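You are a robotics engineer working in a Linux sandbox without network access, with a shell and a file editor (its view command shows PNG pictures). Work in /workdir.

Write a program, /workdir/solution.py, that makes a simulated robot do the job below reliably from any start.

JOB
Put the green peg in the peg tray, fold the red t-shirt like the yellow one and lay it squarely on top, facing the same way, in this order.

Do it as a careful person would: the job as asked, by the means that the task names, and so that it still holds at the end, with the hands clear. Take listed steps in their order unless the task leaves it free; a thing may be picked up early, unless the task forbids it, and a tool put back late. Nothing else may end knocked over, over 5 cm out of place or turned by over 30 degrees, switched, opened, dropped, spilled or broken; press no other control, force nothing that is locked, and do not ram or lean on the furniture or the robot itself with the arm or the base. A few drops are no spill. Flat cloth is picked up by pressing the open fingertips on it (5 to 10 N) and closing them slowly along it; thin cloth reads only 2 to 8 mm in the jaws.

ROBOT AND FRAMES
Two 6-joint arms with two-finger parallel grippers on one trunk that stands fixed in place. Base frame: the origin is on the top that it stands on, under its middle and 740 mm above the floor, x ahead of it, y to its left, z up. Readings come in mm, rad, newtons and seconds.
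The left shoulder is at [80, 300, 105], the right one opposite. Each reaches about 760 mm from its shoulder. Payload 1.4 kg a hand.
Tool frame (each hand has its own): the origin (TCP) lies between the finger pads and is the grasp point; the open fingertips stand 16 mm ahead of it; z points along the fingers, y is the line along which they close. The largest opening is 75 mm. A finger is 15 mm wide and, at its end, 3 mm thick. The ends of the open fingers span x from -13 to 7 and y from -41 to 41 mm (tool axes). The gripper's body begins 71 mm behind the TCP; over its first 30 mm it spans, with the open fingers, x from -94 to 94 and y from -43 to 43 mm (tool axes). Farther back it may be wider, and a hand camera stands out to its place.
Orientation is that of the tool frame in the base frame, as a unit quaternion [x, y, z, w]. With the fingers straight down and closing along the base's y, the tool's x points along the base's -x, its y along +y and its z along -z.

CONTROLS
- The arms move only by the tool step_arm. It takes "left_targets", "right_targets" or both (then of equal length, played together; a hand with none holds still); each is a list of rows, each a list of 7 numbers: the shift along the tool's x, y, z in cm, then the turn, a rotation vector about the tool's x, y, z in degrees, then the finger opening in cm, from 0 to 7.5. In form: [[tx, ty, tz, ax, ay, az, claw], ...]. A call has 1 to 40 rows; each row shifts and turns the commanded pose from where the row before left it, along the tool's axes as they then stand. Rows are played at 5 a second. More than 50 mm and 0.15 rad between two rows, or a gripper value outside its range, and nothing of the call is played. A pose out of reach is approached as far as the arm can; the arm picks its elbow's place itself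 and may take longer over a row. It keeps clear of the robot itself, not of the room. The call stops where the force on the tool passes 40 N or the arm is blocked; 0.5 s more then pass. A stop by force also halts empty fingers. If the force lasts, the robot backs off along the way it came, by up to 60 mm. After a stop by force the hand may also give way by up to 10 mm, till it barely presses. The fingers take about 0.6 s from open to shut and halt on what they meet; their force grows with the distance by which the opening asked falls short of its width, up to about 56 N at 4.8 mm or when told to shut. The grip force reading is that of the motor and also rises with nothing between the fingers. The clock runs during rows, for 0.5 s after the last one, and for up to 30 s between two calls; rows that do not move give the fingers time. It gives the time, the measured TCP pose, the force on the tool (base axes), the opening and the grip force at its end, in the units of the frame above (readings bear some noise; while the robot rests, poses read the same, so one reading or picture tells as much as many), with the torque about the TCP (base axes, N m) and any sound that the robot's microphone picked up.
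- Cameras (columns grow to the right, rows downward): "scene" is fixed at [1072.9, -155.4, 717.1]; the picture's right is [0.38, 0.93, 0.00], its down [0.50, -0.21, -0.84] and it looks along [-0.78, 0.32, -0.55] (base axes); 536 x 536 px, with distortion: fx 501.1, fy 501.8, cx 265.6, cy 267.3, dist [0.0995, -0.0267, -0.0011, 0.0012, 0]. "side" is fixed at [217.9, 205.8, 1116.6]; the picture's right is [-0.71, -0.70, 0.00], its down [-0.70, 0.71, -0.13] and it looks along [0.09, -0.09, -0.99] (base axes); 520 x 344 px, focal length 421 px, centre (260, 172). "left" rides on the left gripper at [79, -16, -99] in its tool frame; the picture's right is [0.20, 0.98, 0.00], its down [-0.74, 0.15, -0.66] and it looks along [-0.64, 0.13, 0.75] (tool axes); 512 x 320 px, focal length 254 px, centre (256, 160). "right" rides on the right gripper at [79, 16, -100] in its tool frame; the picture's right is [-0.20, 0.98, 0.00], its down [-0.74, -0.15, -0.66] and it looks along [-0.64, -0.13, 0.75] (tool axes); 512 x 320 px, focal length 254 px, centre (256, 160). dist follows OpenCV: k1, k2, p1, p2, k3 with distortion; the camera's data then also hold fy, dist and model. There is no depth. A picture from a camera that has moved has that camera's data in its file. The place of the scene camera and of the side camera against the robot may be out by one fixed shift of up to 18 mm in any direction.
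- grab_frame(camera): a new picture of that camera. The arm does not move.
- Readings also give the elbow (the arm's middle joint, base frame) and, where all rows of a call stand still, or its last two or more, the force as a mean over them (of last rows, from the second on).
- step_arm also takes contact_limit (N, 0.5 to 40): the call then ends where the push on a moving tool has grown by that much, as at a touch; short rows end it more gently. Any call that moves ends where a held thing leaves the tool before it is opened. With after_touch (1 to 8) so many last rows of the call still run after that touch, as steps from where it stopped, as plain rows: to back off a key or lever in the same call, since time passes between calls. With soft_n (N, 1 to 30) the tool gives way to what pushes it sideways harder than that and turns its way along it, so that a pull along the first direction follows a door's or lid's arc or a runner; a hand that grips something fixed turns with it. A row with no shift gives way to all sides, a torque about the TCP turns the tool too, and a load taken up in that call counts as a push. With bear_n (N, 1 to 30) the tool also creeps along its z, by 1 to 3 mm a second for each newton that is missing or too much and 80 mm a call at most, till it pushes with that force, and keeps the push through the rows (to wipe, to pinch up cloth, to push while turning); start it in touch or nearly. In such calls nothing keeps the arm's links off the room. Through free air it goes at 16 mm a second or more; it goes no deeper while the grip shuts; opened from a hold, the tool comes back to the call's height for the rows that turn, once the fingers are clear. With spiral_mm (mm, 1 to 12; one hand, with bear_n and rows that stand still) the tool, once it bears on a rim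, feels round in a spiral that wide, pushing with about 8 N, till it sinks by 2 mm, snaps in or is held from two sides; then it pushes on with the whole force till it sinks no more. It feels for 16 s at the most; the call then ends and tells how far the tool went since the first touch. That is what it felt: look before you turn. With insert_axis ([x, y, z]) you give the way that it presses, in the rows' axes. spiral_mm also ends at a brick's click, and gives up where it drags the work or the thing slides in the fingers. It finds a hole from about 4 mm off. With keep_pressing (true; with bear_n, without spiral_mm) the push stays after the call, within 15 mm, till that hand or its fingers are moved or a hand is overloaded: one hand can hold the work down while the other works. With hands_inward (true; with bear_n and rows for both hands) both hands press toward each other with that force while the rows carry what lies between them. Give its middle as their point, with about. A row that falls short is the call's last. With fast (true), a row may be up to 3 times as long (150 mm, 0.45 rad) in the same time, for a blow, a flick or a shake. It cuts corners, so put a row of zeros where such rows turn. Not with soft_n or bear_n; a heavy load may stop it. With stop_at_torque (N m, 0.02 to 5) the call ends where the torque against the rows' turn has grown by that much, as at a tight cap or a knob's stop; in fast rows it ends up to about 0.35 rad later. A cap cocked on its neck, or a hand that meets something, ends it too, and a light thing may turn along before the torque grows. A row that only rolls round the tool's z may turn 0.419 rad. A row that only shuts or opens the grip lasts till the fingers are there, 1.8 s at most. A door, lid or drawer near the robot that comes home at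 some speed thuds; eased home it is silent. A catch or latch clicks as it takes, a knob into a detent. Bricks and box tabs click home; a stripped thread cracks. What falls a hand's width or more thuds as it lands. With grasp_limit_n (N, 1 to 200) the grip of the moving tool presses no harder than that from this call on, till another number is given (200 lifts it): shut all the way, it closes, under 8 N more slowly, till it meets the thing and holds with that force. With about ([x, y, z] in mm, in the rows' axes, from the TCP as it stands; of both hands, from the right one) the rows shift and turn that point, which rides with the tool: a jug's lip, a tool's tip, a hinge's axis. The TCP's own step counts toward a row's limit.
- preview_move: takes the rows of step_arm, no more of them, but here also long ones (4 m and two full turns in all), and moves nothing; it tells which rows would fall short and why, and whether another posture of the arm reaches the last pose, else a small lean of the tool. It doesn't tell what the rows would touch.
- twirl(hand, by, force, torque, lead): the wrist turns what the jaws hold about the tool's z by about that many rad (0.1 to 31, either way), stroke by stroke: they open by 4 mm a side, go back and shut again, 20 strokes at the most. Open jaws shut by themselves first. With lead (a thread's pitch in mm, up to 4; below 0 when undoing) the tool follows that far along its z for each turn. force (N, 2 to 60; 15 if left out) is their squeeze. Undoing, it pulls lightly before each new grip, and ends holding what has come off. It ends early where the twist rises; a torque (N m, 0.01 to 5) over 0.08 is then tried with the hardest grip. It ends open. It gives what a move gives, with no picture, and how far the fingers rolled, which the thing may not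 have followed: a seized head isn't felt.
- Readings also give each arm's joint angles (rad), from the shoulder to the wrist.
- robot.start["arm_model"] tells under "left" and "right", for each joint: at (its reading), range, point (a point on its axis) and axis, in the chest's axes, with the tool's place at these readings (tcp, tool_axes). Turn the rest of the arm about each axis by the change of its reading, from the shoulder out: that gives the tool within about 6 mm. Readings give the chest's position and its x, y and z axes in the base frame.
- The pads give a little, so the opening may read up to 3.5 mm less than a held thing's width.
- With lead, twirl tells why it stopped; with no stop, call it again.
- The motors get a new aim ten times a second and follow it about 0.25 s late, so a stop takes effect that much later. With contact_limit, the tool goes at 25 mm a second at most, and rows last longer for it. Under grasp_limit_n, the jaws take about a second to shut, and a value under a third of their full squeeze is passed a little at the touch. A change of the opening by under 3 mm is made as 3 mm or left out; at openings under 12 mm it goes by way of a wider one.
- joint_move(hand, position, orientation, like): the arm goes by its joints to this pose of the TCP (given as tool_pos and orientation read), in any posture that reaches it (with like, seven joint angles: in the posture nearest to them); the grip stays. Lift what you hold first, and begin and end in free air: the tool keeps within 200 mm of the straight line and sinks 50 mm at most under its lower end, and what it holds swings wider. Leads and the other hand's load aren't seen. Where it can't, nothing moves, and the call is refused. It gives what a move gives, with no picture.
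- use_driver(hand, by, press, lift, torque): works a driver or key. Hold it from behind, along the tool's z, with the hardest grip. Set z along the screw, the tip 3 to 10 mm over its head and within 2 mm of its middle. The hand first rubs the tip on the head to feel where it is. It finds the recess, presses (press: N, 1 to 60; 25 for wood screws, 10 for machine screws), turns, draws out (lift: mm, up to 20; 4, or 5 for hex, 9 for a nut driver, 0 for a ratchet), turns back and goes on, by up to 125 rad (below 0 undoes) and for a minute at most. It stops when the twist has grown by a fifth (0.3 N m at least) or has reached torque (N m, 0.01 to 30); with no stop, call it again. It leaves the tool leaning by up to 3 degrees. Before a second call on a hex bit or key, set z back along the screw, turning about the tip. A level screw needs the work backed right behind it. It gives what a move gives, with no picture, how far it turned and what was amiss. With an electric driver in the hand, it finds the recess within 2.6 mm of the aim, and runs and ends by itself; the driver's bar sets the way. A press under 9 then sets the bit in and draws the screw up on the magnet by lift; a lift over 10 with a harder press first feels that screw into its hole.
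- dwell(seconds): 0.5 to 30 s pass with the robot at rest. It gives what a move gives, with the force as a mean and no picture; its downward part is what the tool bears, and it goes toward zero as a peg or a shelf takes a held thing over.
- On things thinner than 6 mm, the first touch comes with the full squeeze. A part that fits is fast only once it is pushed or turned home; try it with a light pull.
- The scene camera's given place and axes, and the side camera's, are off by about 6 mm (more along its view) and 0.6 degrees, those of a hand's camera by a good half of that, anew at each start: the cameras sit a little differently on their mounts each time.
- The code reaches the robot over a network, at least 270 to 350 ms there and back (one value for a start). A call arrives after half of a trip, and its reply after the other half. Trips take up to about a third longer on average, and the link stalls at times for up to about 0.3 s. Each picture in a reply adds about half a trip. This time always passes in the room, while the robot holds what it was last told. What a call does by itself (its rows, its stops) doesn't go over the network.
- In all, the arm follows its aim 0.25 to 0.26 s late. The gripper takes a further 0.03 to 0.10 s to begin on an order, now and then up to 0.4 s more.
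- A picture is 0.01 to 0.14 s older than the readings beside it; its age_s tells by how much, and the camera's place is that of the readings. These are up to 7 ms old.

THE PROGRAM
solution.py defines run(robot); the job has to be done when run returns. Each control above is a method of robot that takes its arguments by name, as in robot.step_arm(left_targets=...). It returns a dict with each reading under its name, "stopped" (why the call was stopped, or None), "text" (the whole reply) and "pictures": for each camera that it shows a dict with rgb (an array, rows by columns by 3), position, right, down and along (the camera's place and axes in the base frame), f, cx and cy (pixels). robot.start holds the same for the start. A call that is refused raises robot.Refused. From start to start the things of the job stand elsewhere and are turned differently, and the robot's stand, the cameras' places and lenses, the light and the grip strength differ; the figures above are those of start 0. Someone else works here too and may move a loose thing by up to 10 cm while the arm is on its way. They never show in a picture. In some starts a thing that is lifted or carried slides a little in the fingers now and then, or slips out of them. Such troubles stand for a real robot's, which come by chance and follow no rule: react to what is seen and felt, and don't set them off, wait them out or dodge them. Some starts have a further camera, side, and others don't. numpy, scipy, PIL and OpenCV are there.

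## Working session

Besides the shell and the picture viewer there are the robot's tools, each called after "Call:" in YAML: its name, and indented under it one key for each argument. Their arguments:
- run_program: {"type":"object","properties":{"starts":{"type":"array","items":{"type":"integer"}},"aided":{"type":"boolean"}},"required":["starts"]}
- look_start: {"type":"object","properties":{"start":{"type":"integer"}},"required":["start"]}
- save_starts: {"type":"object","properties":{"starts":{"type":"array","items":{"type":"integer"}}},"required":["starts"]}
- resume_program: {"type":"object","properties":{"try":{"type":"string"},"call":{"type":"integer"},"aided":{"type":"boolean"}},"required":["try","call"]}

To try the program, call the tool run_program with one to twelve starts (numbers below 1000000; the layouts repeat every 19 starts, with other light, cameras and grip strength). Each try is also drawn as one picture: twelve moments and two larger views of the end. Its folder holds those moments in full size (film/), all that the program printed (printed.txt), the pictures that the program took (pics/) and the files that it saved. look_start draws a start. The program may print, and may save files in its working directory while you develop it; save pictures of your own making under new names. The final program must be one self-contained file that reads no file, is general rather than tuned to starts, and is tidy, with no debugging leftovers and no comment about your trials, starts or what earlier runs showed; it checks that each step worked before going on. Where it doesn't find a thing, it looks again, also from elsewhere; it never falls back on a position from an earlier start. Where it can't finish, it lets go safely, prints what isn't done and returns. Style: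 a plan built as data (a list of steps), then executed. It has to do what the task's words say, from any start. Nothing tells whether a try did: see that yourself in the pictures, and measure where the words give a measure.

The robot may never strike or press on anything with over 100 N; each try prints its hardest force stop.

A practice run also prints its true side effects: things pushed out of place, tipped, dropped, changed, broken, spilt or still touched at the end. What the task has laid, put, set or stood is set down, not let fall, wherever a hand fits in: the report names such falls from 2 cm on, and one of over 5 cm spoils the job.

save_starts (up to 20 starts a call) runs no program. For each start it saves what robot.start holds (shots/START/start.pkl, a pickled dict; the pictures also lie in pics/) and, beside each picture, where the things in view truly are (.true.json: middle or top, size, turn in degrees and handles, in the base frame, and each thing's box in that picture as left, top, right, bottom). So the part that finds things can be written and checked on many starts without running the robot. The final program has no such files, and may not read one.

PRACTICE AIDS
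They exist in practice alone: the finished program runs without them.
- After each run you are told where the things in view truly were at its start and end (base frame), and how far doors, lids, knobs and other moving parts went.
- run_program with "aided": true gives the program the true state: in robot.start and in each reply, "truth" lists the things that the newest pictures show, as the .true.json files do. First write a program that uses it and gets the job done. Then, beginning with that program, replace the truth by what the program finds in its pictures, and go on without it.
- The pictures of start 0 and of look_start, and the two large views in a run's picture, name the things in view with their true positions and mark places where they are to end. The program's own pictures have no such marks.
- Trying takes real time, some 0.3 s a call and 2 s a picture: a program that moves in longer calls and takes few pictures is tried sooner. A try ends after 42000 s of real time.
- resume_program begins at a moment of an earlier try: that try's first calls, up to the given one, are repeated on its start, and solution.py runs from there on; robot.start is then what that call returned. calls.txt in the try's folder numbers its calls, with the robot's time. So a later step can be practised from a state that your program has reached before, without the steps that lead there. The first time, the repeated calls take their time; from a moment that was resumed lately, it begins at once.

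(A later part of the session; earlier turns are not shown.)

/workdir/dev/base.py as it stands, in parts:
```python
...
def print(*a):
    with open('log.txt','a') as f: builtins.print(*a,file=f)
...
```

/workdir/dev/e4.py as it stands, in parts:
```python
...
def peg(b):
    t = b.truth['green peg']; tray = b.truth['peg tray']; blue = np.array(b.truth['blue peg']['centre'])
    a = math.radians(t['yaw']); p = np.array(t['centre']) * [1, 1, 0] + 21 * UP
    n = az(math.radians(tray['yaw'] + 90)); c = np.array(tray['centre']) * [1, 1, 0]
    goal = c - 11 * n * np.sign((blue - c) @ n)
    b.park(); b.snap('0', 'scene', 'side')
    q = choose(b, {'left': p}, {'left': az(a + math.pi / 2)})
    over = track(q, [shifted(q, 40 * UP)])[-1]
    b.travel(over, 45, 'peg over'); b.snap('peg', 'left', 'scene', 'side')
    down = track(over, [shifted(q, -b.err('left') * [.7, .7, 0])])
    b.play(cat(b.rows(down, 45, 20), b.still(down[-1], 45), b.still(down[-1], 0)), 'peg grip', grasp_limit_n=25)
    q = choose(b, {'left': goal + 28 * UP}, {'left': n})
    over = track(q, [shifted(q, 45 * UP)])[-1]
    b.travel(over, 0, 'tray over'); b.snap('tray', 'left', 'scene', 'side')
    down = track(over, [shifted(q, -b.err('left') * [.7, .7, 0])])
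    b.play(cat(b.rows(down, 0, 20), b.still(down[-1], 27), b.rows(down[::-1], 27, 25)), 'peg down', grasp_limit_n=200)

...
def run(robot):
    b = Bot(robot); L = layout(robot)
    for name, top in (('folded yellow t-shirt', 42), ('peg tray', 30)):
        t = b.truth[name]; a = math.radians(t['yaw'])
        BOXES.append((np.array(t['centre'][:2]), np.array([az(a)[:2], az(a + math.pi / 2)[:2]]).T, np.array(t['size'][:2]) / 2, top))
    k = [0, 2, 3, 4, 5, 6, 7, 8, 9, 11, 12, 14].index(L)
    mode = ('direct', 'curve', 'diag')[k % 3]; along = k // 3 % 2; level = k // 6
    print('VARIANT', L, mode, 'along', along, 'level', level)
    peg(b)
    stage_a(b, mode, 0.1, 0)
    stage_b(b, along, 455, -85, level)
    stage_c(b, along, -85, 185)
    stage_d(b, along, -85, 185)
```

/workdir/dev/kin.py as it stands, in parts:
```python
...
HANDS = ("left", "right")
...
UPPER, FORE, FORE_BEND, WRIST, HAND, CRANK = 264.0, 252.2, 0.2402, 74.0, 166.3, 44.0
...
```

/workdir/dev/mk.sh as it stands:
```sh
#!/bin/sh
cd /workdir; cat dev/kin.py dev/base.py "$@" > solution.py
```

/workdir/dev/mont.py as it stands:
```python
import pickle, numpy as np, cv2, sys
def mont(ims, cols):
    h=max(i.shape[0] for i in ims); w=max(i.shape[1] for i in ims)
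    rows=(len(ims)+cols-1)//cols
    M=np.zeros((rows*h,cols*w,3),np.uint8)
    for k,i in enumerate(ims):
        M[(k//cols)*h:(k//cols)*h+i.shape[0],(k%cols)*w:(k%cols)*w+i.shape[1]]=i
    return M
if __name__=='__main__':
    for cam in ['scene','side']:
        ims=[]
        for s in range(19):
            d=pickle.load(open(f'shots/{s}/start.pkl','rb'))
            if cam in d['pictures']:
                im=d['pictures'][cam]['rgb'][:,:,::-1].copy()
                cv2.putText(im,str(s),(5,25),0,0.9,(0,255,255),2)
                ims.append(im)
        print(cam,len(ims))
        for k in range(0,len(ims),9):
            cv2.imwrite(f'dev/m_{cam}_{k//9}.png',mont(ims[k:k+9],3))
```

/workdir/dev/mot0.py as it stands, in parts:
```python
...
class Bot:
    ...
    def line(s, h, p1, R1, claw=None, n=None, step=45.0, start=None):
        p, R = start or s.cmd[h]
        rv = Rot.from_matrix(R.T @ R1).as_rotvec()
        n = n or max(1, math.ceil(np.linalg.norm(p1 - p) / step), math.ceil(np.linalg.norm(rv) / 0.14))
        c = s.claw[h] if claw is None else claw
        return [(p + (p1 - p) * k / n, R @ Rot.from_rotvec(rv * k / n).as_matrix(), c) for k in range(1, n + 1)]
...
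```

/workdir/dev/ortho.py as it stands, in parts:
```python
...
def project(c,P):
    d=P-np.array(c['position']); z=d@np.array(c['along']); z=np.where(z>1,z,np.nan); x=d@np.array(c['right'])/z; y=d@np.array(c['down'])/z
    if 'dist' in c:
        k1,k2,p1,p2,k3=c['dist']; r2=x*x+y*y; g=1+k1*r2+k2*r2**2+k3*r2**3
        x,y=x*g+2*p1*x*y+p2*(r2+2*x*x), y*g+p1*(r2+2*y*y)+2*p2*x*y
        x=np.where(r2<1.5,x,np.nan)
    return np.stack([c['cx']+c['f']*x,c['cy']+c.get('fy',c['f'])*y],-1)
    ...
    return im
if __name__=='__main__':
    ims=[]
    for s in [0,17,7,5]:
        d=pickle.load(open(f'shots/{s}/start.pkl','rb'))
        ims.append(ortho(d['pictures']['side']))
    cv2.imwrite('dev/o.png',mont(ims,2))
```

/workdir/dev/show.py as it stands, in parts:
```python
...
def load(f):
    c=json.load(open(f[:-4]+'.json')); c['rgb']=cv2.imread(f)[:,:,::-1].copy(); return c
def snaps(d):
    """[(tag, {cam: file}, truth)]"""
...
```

View /workdir/dev/o.png

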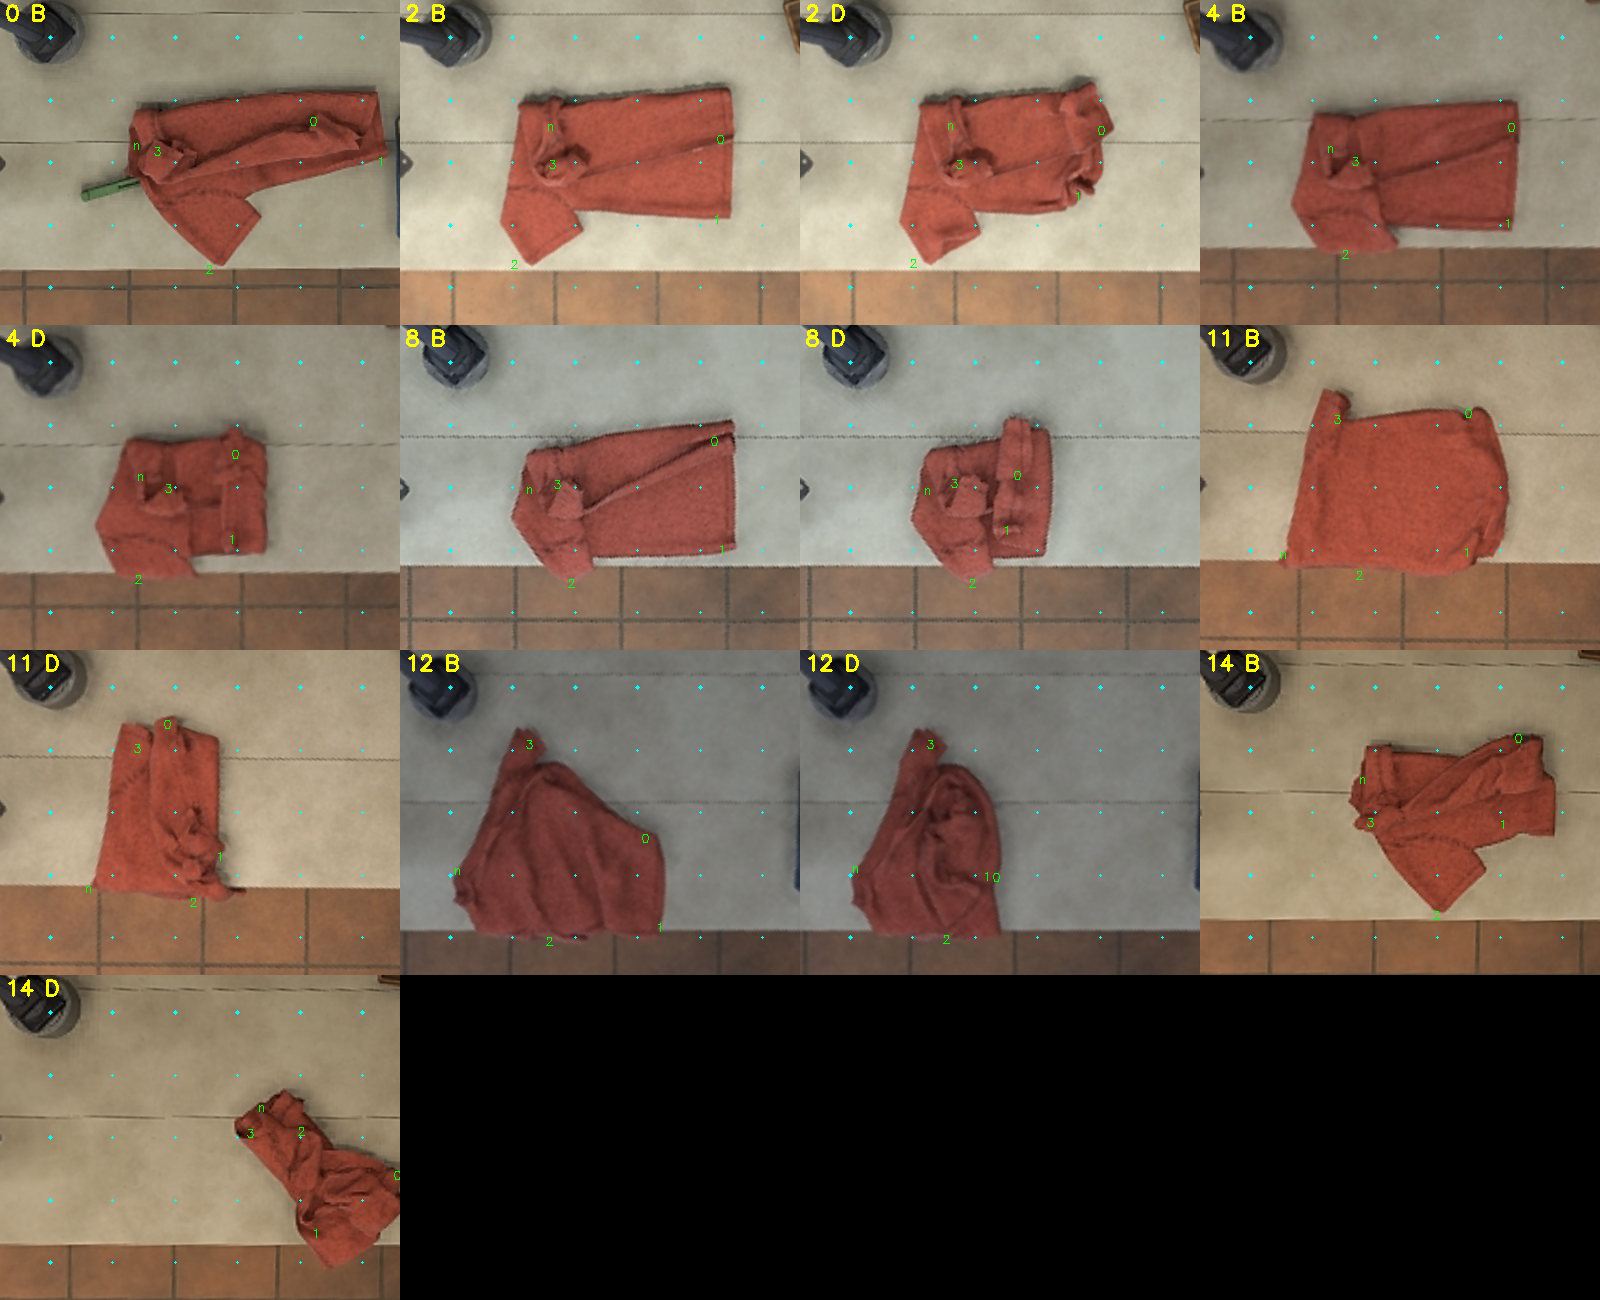

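```bash
cd /workdir; python3 - <<'E'
import glob,re,numpy as np,sys
sys.path.insert(0,'dev')
from show import snaps
R=[]
for d in glob.glob('runs/009_start*'):
    for tag,got,t in snaps(d):
        t=t['red t-shirt']; R.append((d[9:]+tag,np.array(t['own_corners']+[t['neck']])))
for f in glob.glob('runs/00[45]_start*/log.txt'):
    for l in open(f):
        m=re.match(r'\s*truth (\[\[.*\]\]) neck (\[.*?\])',l)
        if m: R.append((f[5:16],np.array(eval(m[1])+[eval(m[2])])))
n='0123n'
for i in range(5):
    for j in range(i+1,5):
        d=sorted(((round(np.linalg.norm(P[i]-P[j])),k) for k,P in R),reverse=True)[:5]; print(n[i],n[j],d)
E
python3 dev/show.py 009 scene Bh raw sc=1 cols=3 2 4 8 0 14 9
```

```text
0 1 [(293, '005_start3/'), (292, 'start8Bh'), (289, 'start2Bh'), (287, 'start4Bd'), (279, 'start4Bh')]
0 2 [(488, '005_start1/'), (474, 'start8Bh'), (469, 'start2Bd'), (461, 'start2Bh'), (444, 'start4Bd')]
0 3 [(295, '005_start1/'), (292, '005_start3/'), (292, '005_start16'), (289, '005_start14'), (288, 'start6Bh')]
0 n [(439, '004_start4/'), (438, '005_start1/'), (434, '005_start14'), (418, '005_start3/'), (410, 'start4A')]
1 2 [(345, 'start2C'), (333, 'start2B'), (330, 'start4A'), (330, 'start2Bd'), (324, 'start0B')]
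1 3 [(426, 'start2Bh'), (423, '005_start9/'), (422, '005_start16'), (418, 'start2Bd'), (418, '005_start13')]
1 n [(424, '004_start4/'), (413, '005_start1/'), (393, 'start0B'), (389, 'start0Bd'), (388, 'start4A')]
2 3 [(425, '005_start1/'), (420, 'start4Bh'), (420, '005_start9/'), (418, 'start2Bh'), (415, '005_start16')]
2 n [(255, '005_start1/'), (250, 'start11D'), (249, 'start2Bh'), (247, 'start11C'), (246, 'start14B')]
3 n [(276, '004_start16'), (273, '004_start10'), (265, '004_start16'), (261, '004_start10'), (257, '004_start4/')]
```

View /workdir/dev/o.png

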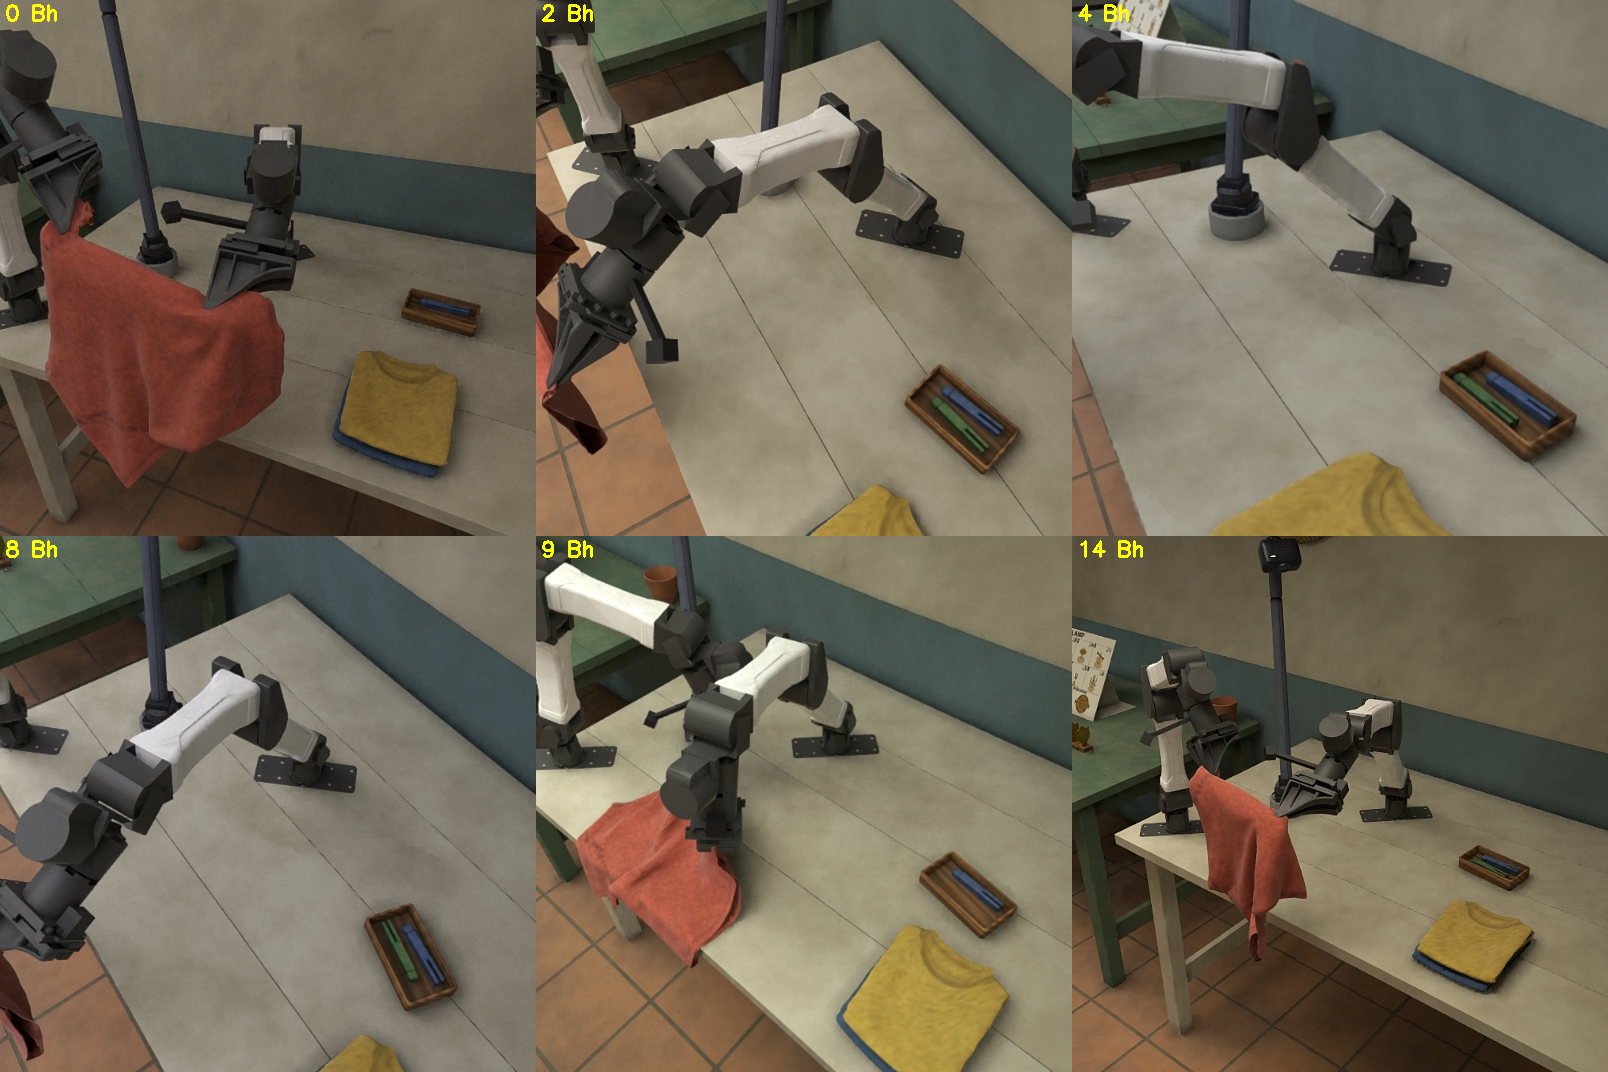

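```bash
cd /workdir
python3 - <<'E'
import glob,numpy as np,math
exec(open('dev/kin.py').read())
np.set_printoptions(precision=1,suppress=True,linewidth=200)
for s in (2,8):
  print('start',s)
  for l in open(f'runs/009_start{s}/joints.txt'):
    w=l.split(); v=np.array(w[2:],float); c,prev,m=v[:6],v[6:12],v[12:]
    m=np.delete(m,2)
    if w[0]=='left': print(w[0][0],w[1].ljust(10),np.degrees(c).round(),'mv',np.degrees(c-prev),'err',np.degrees(m-c))
E
```

```text
start 2
l park       [ 66. -20.  97.  57.   0.   0.] mv [12.5 -8.4  4.6 -4.7  0.2  0.2] err [-131.8    0.7   -1.4    1.5   90.     0.4]
l peg_over   [-72.  53.  43.  80.   3. 108.] mv [-1.3  8.8 -0.9 -0.3 -2.7 -0.1] err [ 145.1   -0.8    1.8   -0.9   90.8 -215.2]
l peg_grip   [-72.  58.  43.  78.   2. 107.] mv [0. 0. 0. 0. 0. 0.] err [ 144.5   -1.6    0.4    0.1   90.7 -214.5]
l tray_over  [ 25.  32.  76.  72.   0. -36.] mv [ 2.7  1.7 10.7 -9.7 -0.7 -3.3] err [-49.4  -0.2  -1.    2.4  91.1  71.7]
l peg_down   [ 25.  32.  76.  72.   0. -36.] mv [ 0.2 -2.6 -6.2  8.8  0.   0.2] err [-49.4   1.4   0.6  -1.2  90.7  72.1]
l A_over     [-18.  17.  97.  66.   0. 108.] mv [ -1.3   0.5  12.7 -13.1  -0.    4.5] err [  35.6    0.5   -0.9    1.7   90.  -214.6]
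l A_pinch    [-18.  22. 107.  50.   0. 107.] mv [0. 0. 0. 0. 0. 0.] err [  36.3   -1.9   -1.4   -0.9   90.2 -214.6]
l A_lay      [-69.   8.  92.  79.  -0.  -5.] mv [  0.   -1.6 -14.9  16.5   0.    0. ] err [136.8   0.8   0.9  -2.4  89.7   8.8]
l park       [ 66. -20.  97.  57.   0.   0.] mv [15.7 -3.3  0.7 -2.6  0.   0.6] err [-131.2    0.9   -1.3    1.4   90.9    0.8]
l B_over     [-38.  12. 112.  51.  12. 112.] mv [ -2.2   2.4  17.7 -21.1   3.3   0.9] err [  74.9   -0.8   -0.6    3.9   88.5 -224. ]
l B_pinch    [-38.  19. 116.  41.  12. 112.] mv [0. 0. 0. 0. 0. 0.] err [  74.8   -2.4   -1.8    2.5   90.3 -224.1]
l B_hang     [-33.  38.  42.  37.   1. 112.] mv [  1.5   6.2   0.1 -18.3  -4.7   0. ] err [  66.2    0.6   -3.4    6.    89.9 -223.6]
l B_drag     [-11.  -2. 121.  60.  -4. 112.] mv [ 11.9 -15.7  15.3   0.9  -8.    0. ] err [  22.2    1.2   -2.3    3.4   91.4 -224.4]
l B_lay      [-25.  13.  89.  77.   7. 112.] mv [  0.   -1.9 -14.5  16.3   0.    0. ] err [  49.5    2.    -0.9   -0.4   89.2 -224.4]
l park       [ 66. -20.  97.  57.   0.   0.] mv [ 7.7 -2.8  0.8 -1.7 -0.6 -9.5] err [-129.6    1.8   -4.4    3.4   93.3   -1.8]
l C_over     [-22.  54.  43.  82.   0. -67.] mv [ 0.7 12.  -1.3  0.2 -5.2 -0.9] err [ 43.6  -0.2   0.8   0.7  91.2 133.1]
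l C_pinch    [-22.  58.  48.  75.   0. -67.] mv [0. 0. 0. 0. 0. 0.] err [ 43.5  -1.7  -1.5   4.4  90.6 132.9]
l C_lay      [-21.  38.  51.  82.   4. -66.] mv [-1.3 -8.5 -2.7  2.5  3.5 -0.4] err [ 42.7   0.9  -0.2  -0.5  89.4 131.6]
l park       [ 66. -20.  97.  57.   0.   0.] mv [14.6 -9.6  7.8 -4.2 -0.6 11. ] err [-132.2    0.1   -0.9    1.6   90.5    1.8]
l D_over     [ -8.  16. 105.  60.   0. -53.] mv [ -0.7   2.6  16.1 -18.3   0.   -0.5] err [ 16.4  -0.9  -0.7   3.   89.5 106.1]
l D_pinch    [ -8.  21. 110.  50.   0. -53.] mv [0. 0. 0. 0. 0. 0.] err [ 16.7  -2.3  -1.7   1.   88.  106.7]
l D_lay      [-19.   6.  93.  81.  -0. -62.] mv [  0.   -1.1 -15.6  16.7   0.    0. ] err [ 38.1   0.2   0.9  -2.6  89.7 124. ]
l park       [ 66. -20.  97.  57.   0.   0.] mv [14.9 -4.5  0.8 -4.2  0.  10.9] err [-131.7    0.2   -0.9    1.5   90.6    2.1]
start 8
l park       [ 66. -20.  97.  57.   0.   0.] mv [12.5 -8.4  4.6 -4.7  0.1  0.2] err [-131.9    0.1   -0.3    1.1   89.7    0.2]
l peg_over   [-65.  21. 100.  71. -14. -48.] mv [ -4.2   6.7   9.1 -10.6  -0.1  -1.3] err [129.2  -0.1  -1.7   2.6  90.5  95.2]
l peg_grip   [-65.  24. 104.  63. -14. -48.] mv [0. 0. 0. 0. 0. 0.] err [129.2  -0.7  -1.1   0.8  90.6  95.1]
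l tray_over  [29. 43. 58. 80. -0.  0.] mv [ 4.4  7.4  1.4 -2.7  0.7  2.3] err [-58.8  -1.5  -0.2   1.2  89.5   0.1]
l peg_down   [29. 43. 58. 80. -0.  0.] mv [ 0.2 -1.1 -8.3  9.4  0.   0.2] err [-58.7  -0.5   1.3  -1.7  89.5  -0. ]
l A_over     [-16.  21.  92.  67.   0.  97.] mv [ -1.9  -0.1  13.5 -13.1   0.    4.2] err [  31.    -0.    -0.3    2.7   89.3 -193.4]
l A_pinch    [-15.  27. 100.  53.   0.  97.] mv [0. 0. 0. 0. 0. 0.] err [  31.    -1.9   -1.1    1.9   89.6 -194. ]
l A_lay      [-36.  46.  56.  68.   1.  85.] mv [ -1.3  -6.6  12.8   3.4  -1.  -14.3] err [  72.6    2.9    0.    -1.2   90.1 -173.5]
l A_lay      [-69.   8.  92.  79.  -0.  -5.] mv [  0.   -1.6 -14.9  16.5   0.    0. ] err [136.8   0.9   0.7  -0.8  90.1   8.8]
l park       [ 66. -20.  97.  57.   0.   0.] mv [15.7 -3.3  0.7 -2.6  0.   0.6] err [-130.9    0.9   -0.7    1.5   90.7    1. ]
l B_over     [-23.  28.  88.  64.   0. -48.] mv [ -1.1   2.   16.6 -17.6   0.2  -0.4] err [44.9 -0.4 -0.7  2.5 89.8 94.3]
l B_pinch    [-23.  32.  93.  55.   0. -48.] mv [0. 0. 0. 0. 0. 0.] err [44.8 -1.8 -1.7  0.7 87.9 94.9]
l B_hang     [-23.  39.  42.  32.  -8. -91.] mv [ -1.7   5.1  -0.9 -15.2   3.9   9. ] err [ 45.5  -2.6   3.7   2.6  87.1 183.4]
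l B_drag     [ -0.  11. 108.  61.  -0. -29.] mv [  9.1 -14.8  19.1  -4.2  -0.1   9.2] err [ 0.6  0.8 -1.3  2.8 88.5 59.3]
l B_lay      [-11.  25.  71.  82.   0. -39.] mv [ -0.2  -2.3 -13.6  13.8   0.5  -0.3] err [21.7  1.   0.7 -1.8 89.3 77.8]
l park       [ 66. -20.  97.  57.   0.   0.] mv [ 8.4 -4.9  2.9 -2.7 -0.1  4.3] err [-131.3    0.6   -1.3    1.8   90.5    1.2]
l C_over     [-22.  54.  43.  79.   3. -68.] mv [  0.8   5.2  -0.1   1.8  -0.2 -13.8] err [ 44.5  -1.5  -0.5  -0.   89.4 133.7]
l C_pinch    [-22.  57.  48.  73.   3. -67.] mv [0. 0. 0. 0. 0. 0.] err [ 44.   -2.5   0.3   2.3  89.5 133.9]
l C_again    [-22.  54.  43.  79.   3. -68.] mv [-0.3 -3.  -5.3  5.9  0.2 -1.1] err [ 44.3   0.2   1.7  -1.4  89.3 135.2]
l C_pinch    [-22.  58.  48.  73.   3. -67.] mv [0. 0. 0. 0. 0. 0.] err [ 44.1  -3.2   0.1   1.8  89.3 134.2]
l C_again    [-22.  54.  43.  79.   3. -68.] mv [-0.2 -4.  -4.9  6.4  0.2 -1. ] err [ 44.3   0.5   2.4  -1.4  89.3 135.3]
l C_pinch    [-22.  59.  47.  72.   3. -67.] mv [0. 0. 0. 0. 0. 0.] err [ 43.7  -4.1   0.7   3.   89.2 133.8]
l C_again    [-22.  54.  43.  79.   3. -68.] mv [-0.1 -4.9 -4.5  6.9  0.2 -0.9] err [ 44.1   0.4  -0.2  -0.6  89.4 135.6]
l C_lay      [-20.  37.  52.  82.   2. -65.] mv [-0.5 -8.  -3.6  3.5  1.6 -1.3] err [ 39.1   0.8   1.1  -1.2  89.1 130.4]
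l park       [ 66. -20.  97.  57.   0.   0.] mv [13.8 -9.2  7.3 -4.  -0.4 10.6] err [-130.9    0.2   -0.3    1.1   91.4    2.5]
l D_over     [ -7.  17. 103.  60.   0. -52.] mv [ -0.8   2.6  16.1 -18.2   0.   -0.6] err [ 12.8  -0.5  -0.7   1.8  90.  102.7]
l D_pinch    [ -7.  21. 109.  50.   0. -52.] mv [0. 0. 0. 0. 0. 0.] err [ 14.   -1.8  -2.4   1.3  88.1 103.8]
l D_lay      [-36.  -1. 100.  80.  -1. -81.] mv [  0.   -1.2 -15.5  16.8   0.    0. ] err [ 71.2   0.5   0.7  -2.5  89.4 161.4]
l park       [ 66. -20.  97.  57.   0.   0.] mv [15.1 -2.8 -0.4 -3.4  0.1 12.1] err [-131.2    1.3   -0.4    2.    90.     2.2]
```

```bash
cd /workdir; cat > dev/fitj.py <<'E'
import glob,numpy as np,math,sys
exec(open('dev/kin.py').read())
np.set_printoptions(precision=2,suppress=True,linewidth=200)
D=[]
for f in sorted(glob.glob(f'runs/{sys.argv[1]}_start*/joints.txt')):
  for l in open(f):
    w=l.split(); v=np.array(w[2:],float); c,prev,m=v[:6],v[6:12],v[12:]
    m=np.delete(m,2); m=np.array([-m[0],m[1],m[2],m[3],m[4]-math.pi/2,-m[5]])
    if 'pinch' in w[1] or 'grip' in w[1]: continue
    D.append((f,w[0],c,c-prev,m-c,m))
C=np.array([d[2] for d in D]); M=np.degrees([d[3] for d in D]); Ms=np.array([d[5] for d in D])
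print('yaw corr',np.corrcoef(C[:,4],Ms[:,4])[0,1])
if np.corrcoef(C[:,4],Ms[:,4])[0,1]<0: Ms[:,4]*=-1
E=np.degrees(Ms-C); ok=np.abs(E).max(1)<9; print(len(D),ok.sum())
a1=C[:,1]; a2=C[:,1]+C[:,2]-FORE_BEND; a3=C[:,1:4].sum(1)
G=np.stack([np.sin(a1),np.sin(a2),np.sin(a3),np.ones(len(C))],1)
for j in range(6):
    k=ok&(np.abs(M[:,j])>2)
    X=np.c_[np.sign(M[k,j]),G[k]]; w,*_=np.linalg.lstsq(X,E[k,j],rcond=None)
    print(j,k.sum(),'coef',w,'rms before',E[k,j].std().round(2),'after',(E[k,j]-X@w).std().round(2),' small moves rms',E[ok&~k,j].std().round(2))
import collections
for f in sorted(set(d[0] for d in D))[:6]:
  for h in HANDS:
    s=np.array([d[0]==f and d[1]==h for d in D])&ok
    print(f[5:16],h,np.array([(E[s&(np.abs(M[:,j])>2),j]*np.sign(M[s&(np.abs(M[:,j])>2),j])).mean() for j in range(6)]),E[s].mean(0))
E
python3 dev/fitj.py 009 2>/dev/null
```

```text
yaw corr -0.22304859608646793
328 146
0 77 coef [-0.23  0.04  5.14 -0.   -5.  ] rms before 0.78 after 0.68  small moves rms 0.33
1 100 coef [-0.86  0.55 -4.96 -0.54  4.78] rms before 0.89 after 0.56  small moves rms 0.82
2 110 coef [-0.8   0.2   2.57 -0.42 -2.47] rms before 1.12 after 0.6  small moves rms 1.27
3 124 coef [-2.25  1.44  1.42  0.58 -1.7 ] rms before 2.19 after 0.96  small moves rms 1.29
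4 10 coef [   0.15  -22.25  441.2    31.49 -422.83] rms before 3.88 after 2.49  small moves rms 2.26
5 45 coef [ -1.35  -0.31  15.65   1.17 -15.17] rms before 1.43 after 0.53  small moves rms 0.69
009_start0/ left [-0.3  -0.52 -0.99 -2.8   1.02 -1.28] [-0.28  0.37  0.1   1.02  1.01 -0.51]
009_start0/ right [nan nan nan nan nan nan] [nan nan nan nan nan nan]
009_start11 left [-0.53 -0.87 -0.67 -2.02   nan -1.05] [-0.07  0.61 -0.28  0.5  -0.39 -0.17]
009_start11 right [nan nan nan nan nan nan] [nan nan nan nan nan nan]
009_start12 left [-1.06 -0.87 -1.26 -2.15   nan -1.31] [-0.57  0.06 -0.47  0.95 -0.18 -0.07]
009_start12 right [nan nan nan nan nan nan] [nan nan nan nan nan nan]
009_start14 left [-0.36 -0.87 -1.15 -2.31  0.39 -1.04] [-0.24  0.37 -0.41  0.88  1.23  0.29]
009_start14 right [nan nan nan nan nan nan] [nan nan nan nan nan nan]
009_start2/ left [-0.47 -0.72 -0.94 -2.17 -0.38 -1.41] [-0.24  0.46 -0.78  1.18 -1.01 -0.15]
009_start2/ right [nan nan nan nan nan nan] [nan nan nan nan nan nan]
009_start3/ left [-0.27 -0.66 -1.   -1.26   nan -1.1 ] [-0.01  0.09  0.05  0.02  0.08 -0.02]
009_start3/ right [nan nan nan nan nan nan] [nan nan nan nan nan nan]
```

```bash
cd /workdir; cat > dev/chk1.py <<'E'
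import sys,glob,numpy as np,cv2
sys.path.insert(0,'dev')
from show import *
ims=[]
for d in sorted(glob.glob('runs/009_start*'),key=lambda d:int(d.split('start')[1])):
    for tag,got,T in snaps(d):
        if tag in sys.argv[1].split(','):
            c=load(got['left']); im=c['rgb'][:,:,::-1].copy()
            for name in ('green peg','peg tray','blue peg','folded yellow t-shirt'):
                t=T[name]; a=np.radians(t['yaw']); e=np.array([np.cos(a),np.sin(a),0]); n=np.array([-e[1],e[0],0]); o=np.array(t['centre'])+[0,0,t['size'][2]/2]
                P=np.array([o+i*e*t['size'][0]/2+j*n*t['size'][1]/2 for i,j in ((1,1),(1,-1),(-1,-1),(-1,1))])
                uv=project(c,P)
                if np.isfinite(uv).all() and np.abs(uv).max()<3000: cv2.polylines(im,[uv.round().astype(np.int32)],True,(255,255,0),1)
            cv2.putText(im,d.split('start')[1],(5,20),0,0.7,(0,255,255),2); ims.append(im)
cv2.imwrite('dev/o.png',mont(ims,3))
E
python3 dev/chk1.py peg; grep -A1 -h "peg grip\|tray over" runs/009_start{0,6,9}/log.txt | cut -c1-170
```

```text
[15.3s real 35] peg grip rows 5  
     left at [ 117.8 -238.7   33.3] err [-4.5 -0.6 12.3] [-1.3  0.3  0.7] tilt 1 open 0.0 F [-0.2, -0.6, 2.6] 5.9
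--
[20.8s real 47] tray over rows 23  
     left at [672.5  66.6  77.7] err [-1.5 -1.6  4.7] [-0.  -0.8 -0.7] tilt 3 open 0.0 F [-2.7, -1.1, -2.8] 6.1
--
[16.5s real 40] peg grip rows 5  
     left at [  32.  -240.5   35. ] err [-0.8 -2.  14. ] [-1.5  0.2  0.5] tilt 2 open 0.0 F [-0.5, 1.3, 2.6] 43.7
--
[22.1s real 54] tray over rows 23  
     left at [718.9 121.6  78.6] err [-2.1  1.9  5.6] [-0.2  0.1 -0.9] tilt 9 open 0.0 F [-3.4, -2.2, -0.8] 43.5
--
[14.1s real 32] peg grip rows 5  
     left at [ 170.3 -276.3   32.8] err [-4.9 -4.2 11.8] [-1.9  0.2 -0.5] tilt 2 open 0.0 F [2.4, -3.6, 4.2] 5.1
--
[18.4s real 42] tray over rows 17  
     left at [684.8  -7.4  71.2] err [ 1.3  3.4 -1.8] [0.6 0.3 0.8] tilt 9 open 0.0 F [-5.5, -2.1, -4.2] 5.4
```

View /workdir/dev/o.png

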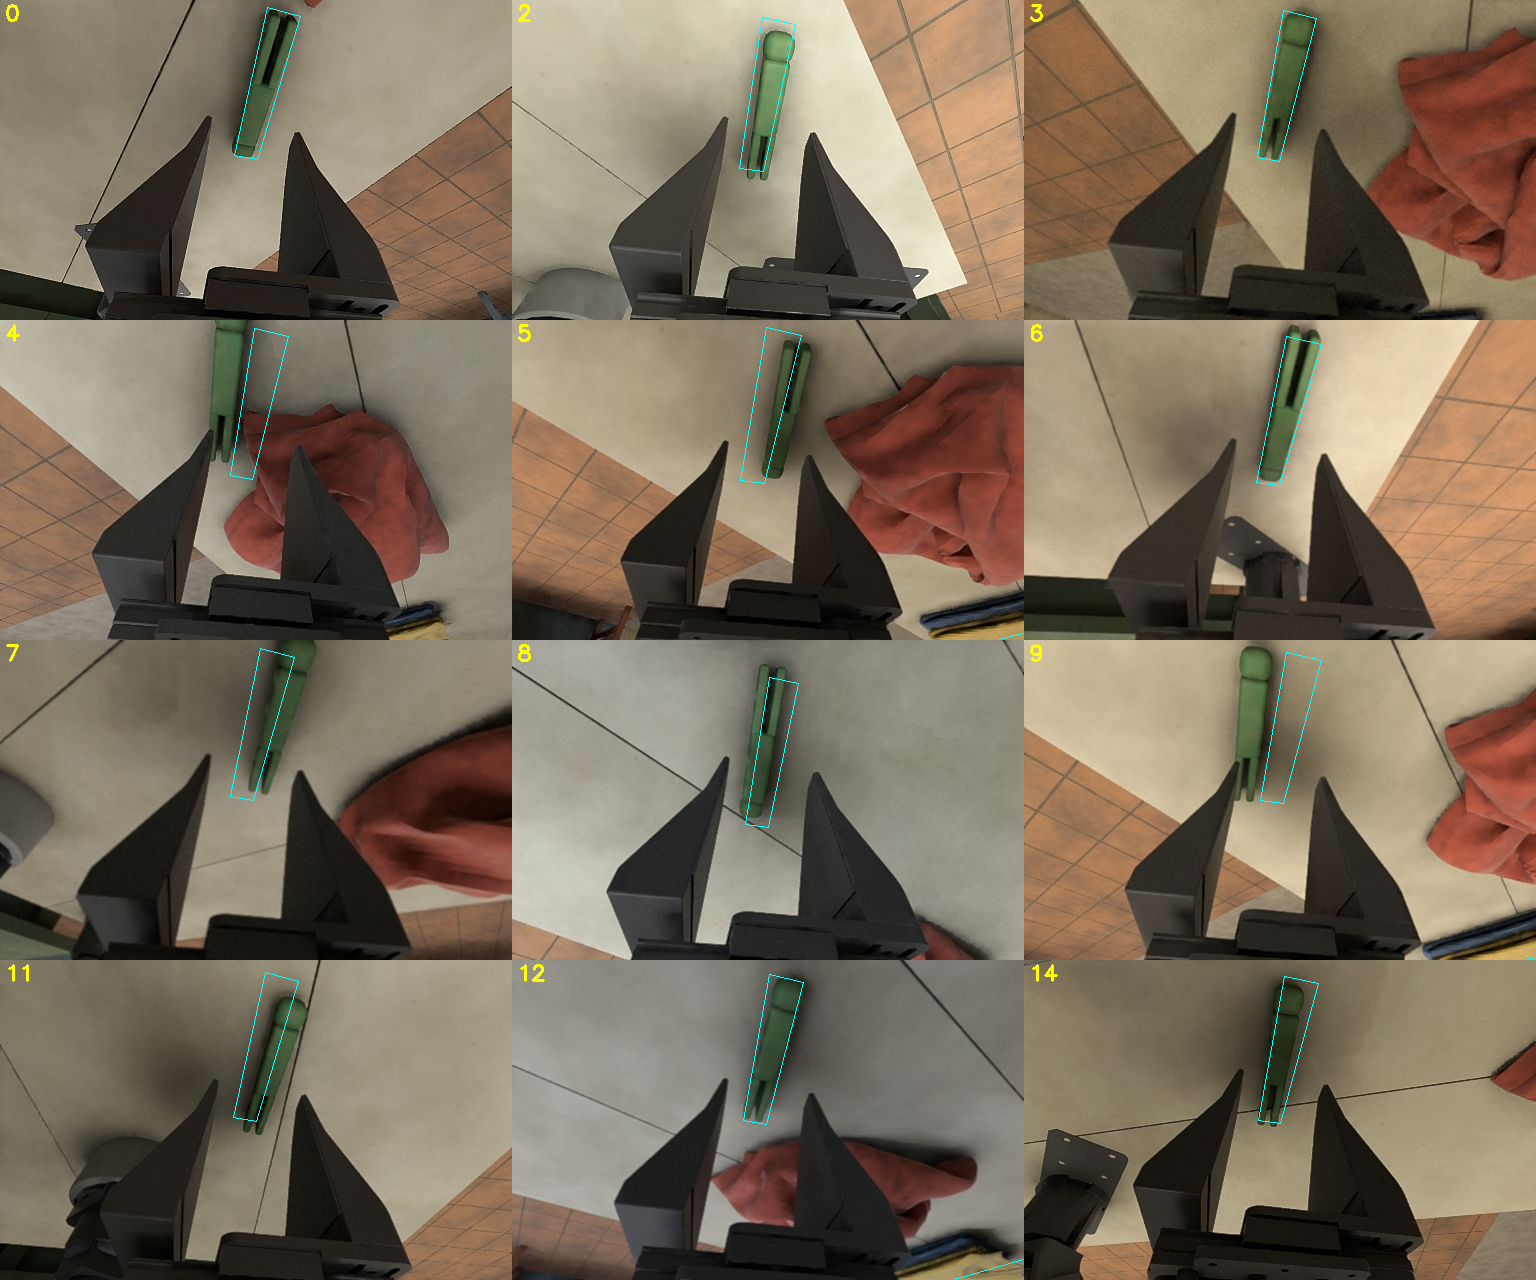

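```bash
cd /workdir
cat > dev/col.py <<'E'
import pickle,glob,json,numpy as np,cv2,sys
sys.path.insert(0,'dev')
from ortho import project
U=np.array([1,1,0])/2**.5; V=np.array([-1,1,0])/2**.5
def truth(s):
    T={}
    for f in glob.glob(f'/workdir/shots/{s}/pics/*.true.json'):
        for t in json.load(open(f))['things']:
            if 'centre' in t: T[t['name']]=t
    return T
STARTS=list(range(39))+list(range(1039,1059))
if __name__=='__main__':
    img=np.full((800,900,3),255,np.uint8); tab=[]
    for s in STARTS:
        d=pickle.load(open(f'shots/{s}/start.pkl','rb')); T=truth(s)
        for cam in ('side','scene','left','right'):
            c=d['pictures'][cam]; rgb=cv2.GaussianBlur(c['rgb'],(0,0),0.8).astype(float); H,W=rgb.shape[:2]
            L=np.log(rgb+4); a=L[...,0]-L[...,1]; b=L[...,1]-L[...,2]; l=L.mean(2)
            uu,vv=np.meshgrid(np.arange(-200,800,10),np.arange(-370,200,10)); uv=project(c,uu[...,None]*U+vv[...,None]*V).reshape(-1,2)
            uv=uv[np.isfinite(uv).all(1)]; uv=uv[(uv[:,0]>0)&(uv[:,0]<W-1)&(uv[:,1]>0)&(uv[:,1]<H-1)].astype(int)
            S=np.stack([a,b,l],-1)[uv[:,1],uv[:,0]]; S=S[(np.abs(S[:,0])<.25)&(np.abs(S[:,1]-.1)<.3)]
            if len(S)<50: continue
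            S=S[S[:,2]>np.percentile(S[:,2],50)]; t=np.median(S,0); tab.append(t)
            k=np.random.default_rng(s).integers(0,H*W,2500); A=a.ravel()[k]-t[0]; B=b.ravel()[k]-t[1]; Lq=l.ravel()[k]-t[2]; C=c['rgb'].reshape(-1,3)[k]
            for x,y,q,col in zip(A,B,Lq,C):
                X,Y=int(350+x*400),int(550-y*400)
                if 0<=X<900 and 0<=Y<800: img[Y,X]=col[::-1]
    for x in np.arange(-.8,1.4,.2): cv2.line(img,(int(350+x*400),0),(int(350+x*400),800),(220,200,200)); cv2.putText(img,f'{x:.1f}',(int(350+x*400),795),0,.4,0)
    for y in np.arange(-.6,1.4,.2): cv2.line(img,(0,int(550-y*400)),(900,int(550-y*400)),(220,200,200)); cv2.putText(img,f'{y:.1f}',(0,int(550-y*400)),0,.4,0)
    cv2.imwrite('dev/o.png',img); print(np.percentile(tab,[0,5,50,95,100],axis=0).round(2))
E
python3 dev/col.py
```

```text
[[-0.08  0.03  4.63]
 [ 0.    0.08  4.81]
 [ 0.06  0.16  5.02]
 [ 0.11  0.23  5.24]
 [ 0.15  0.34  5.37]]
```

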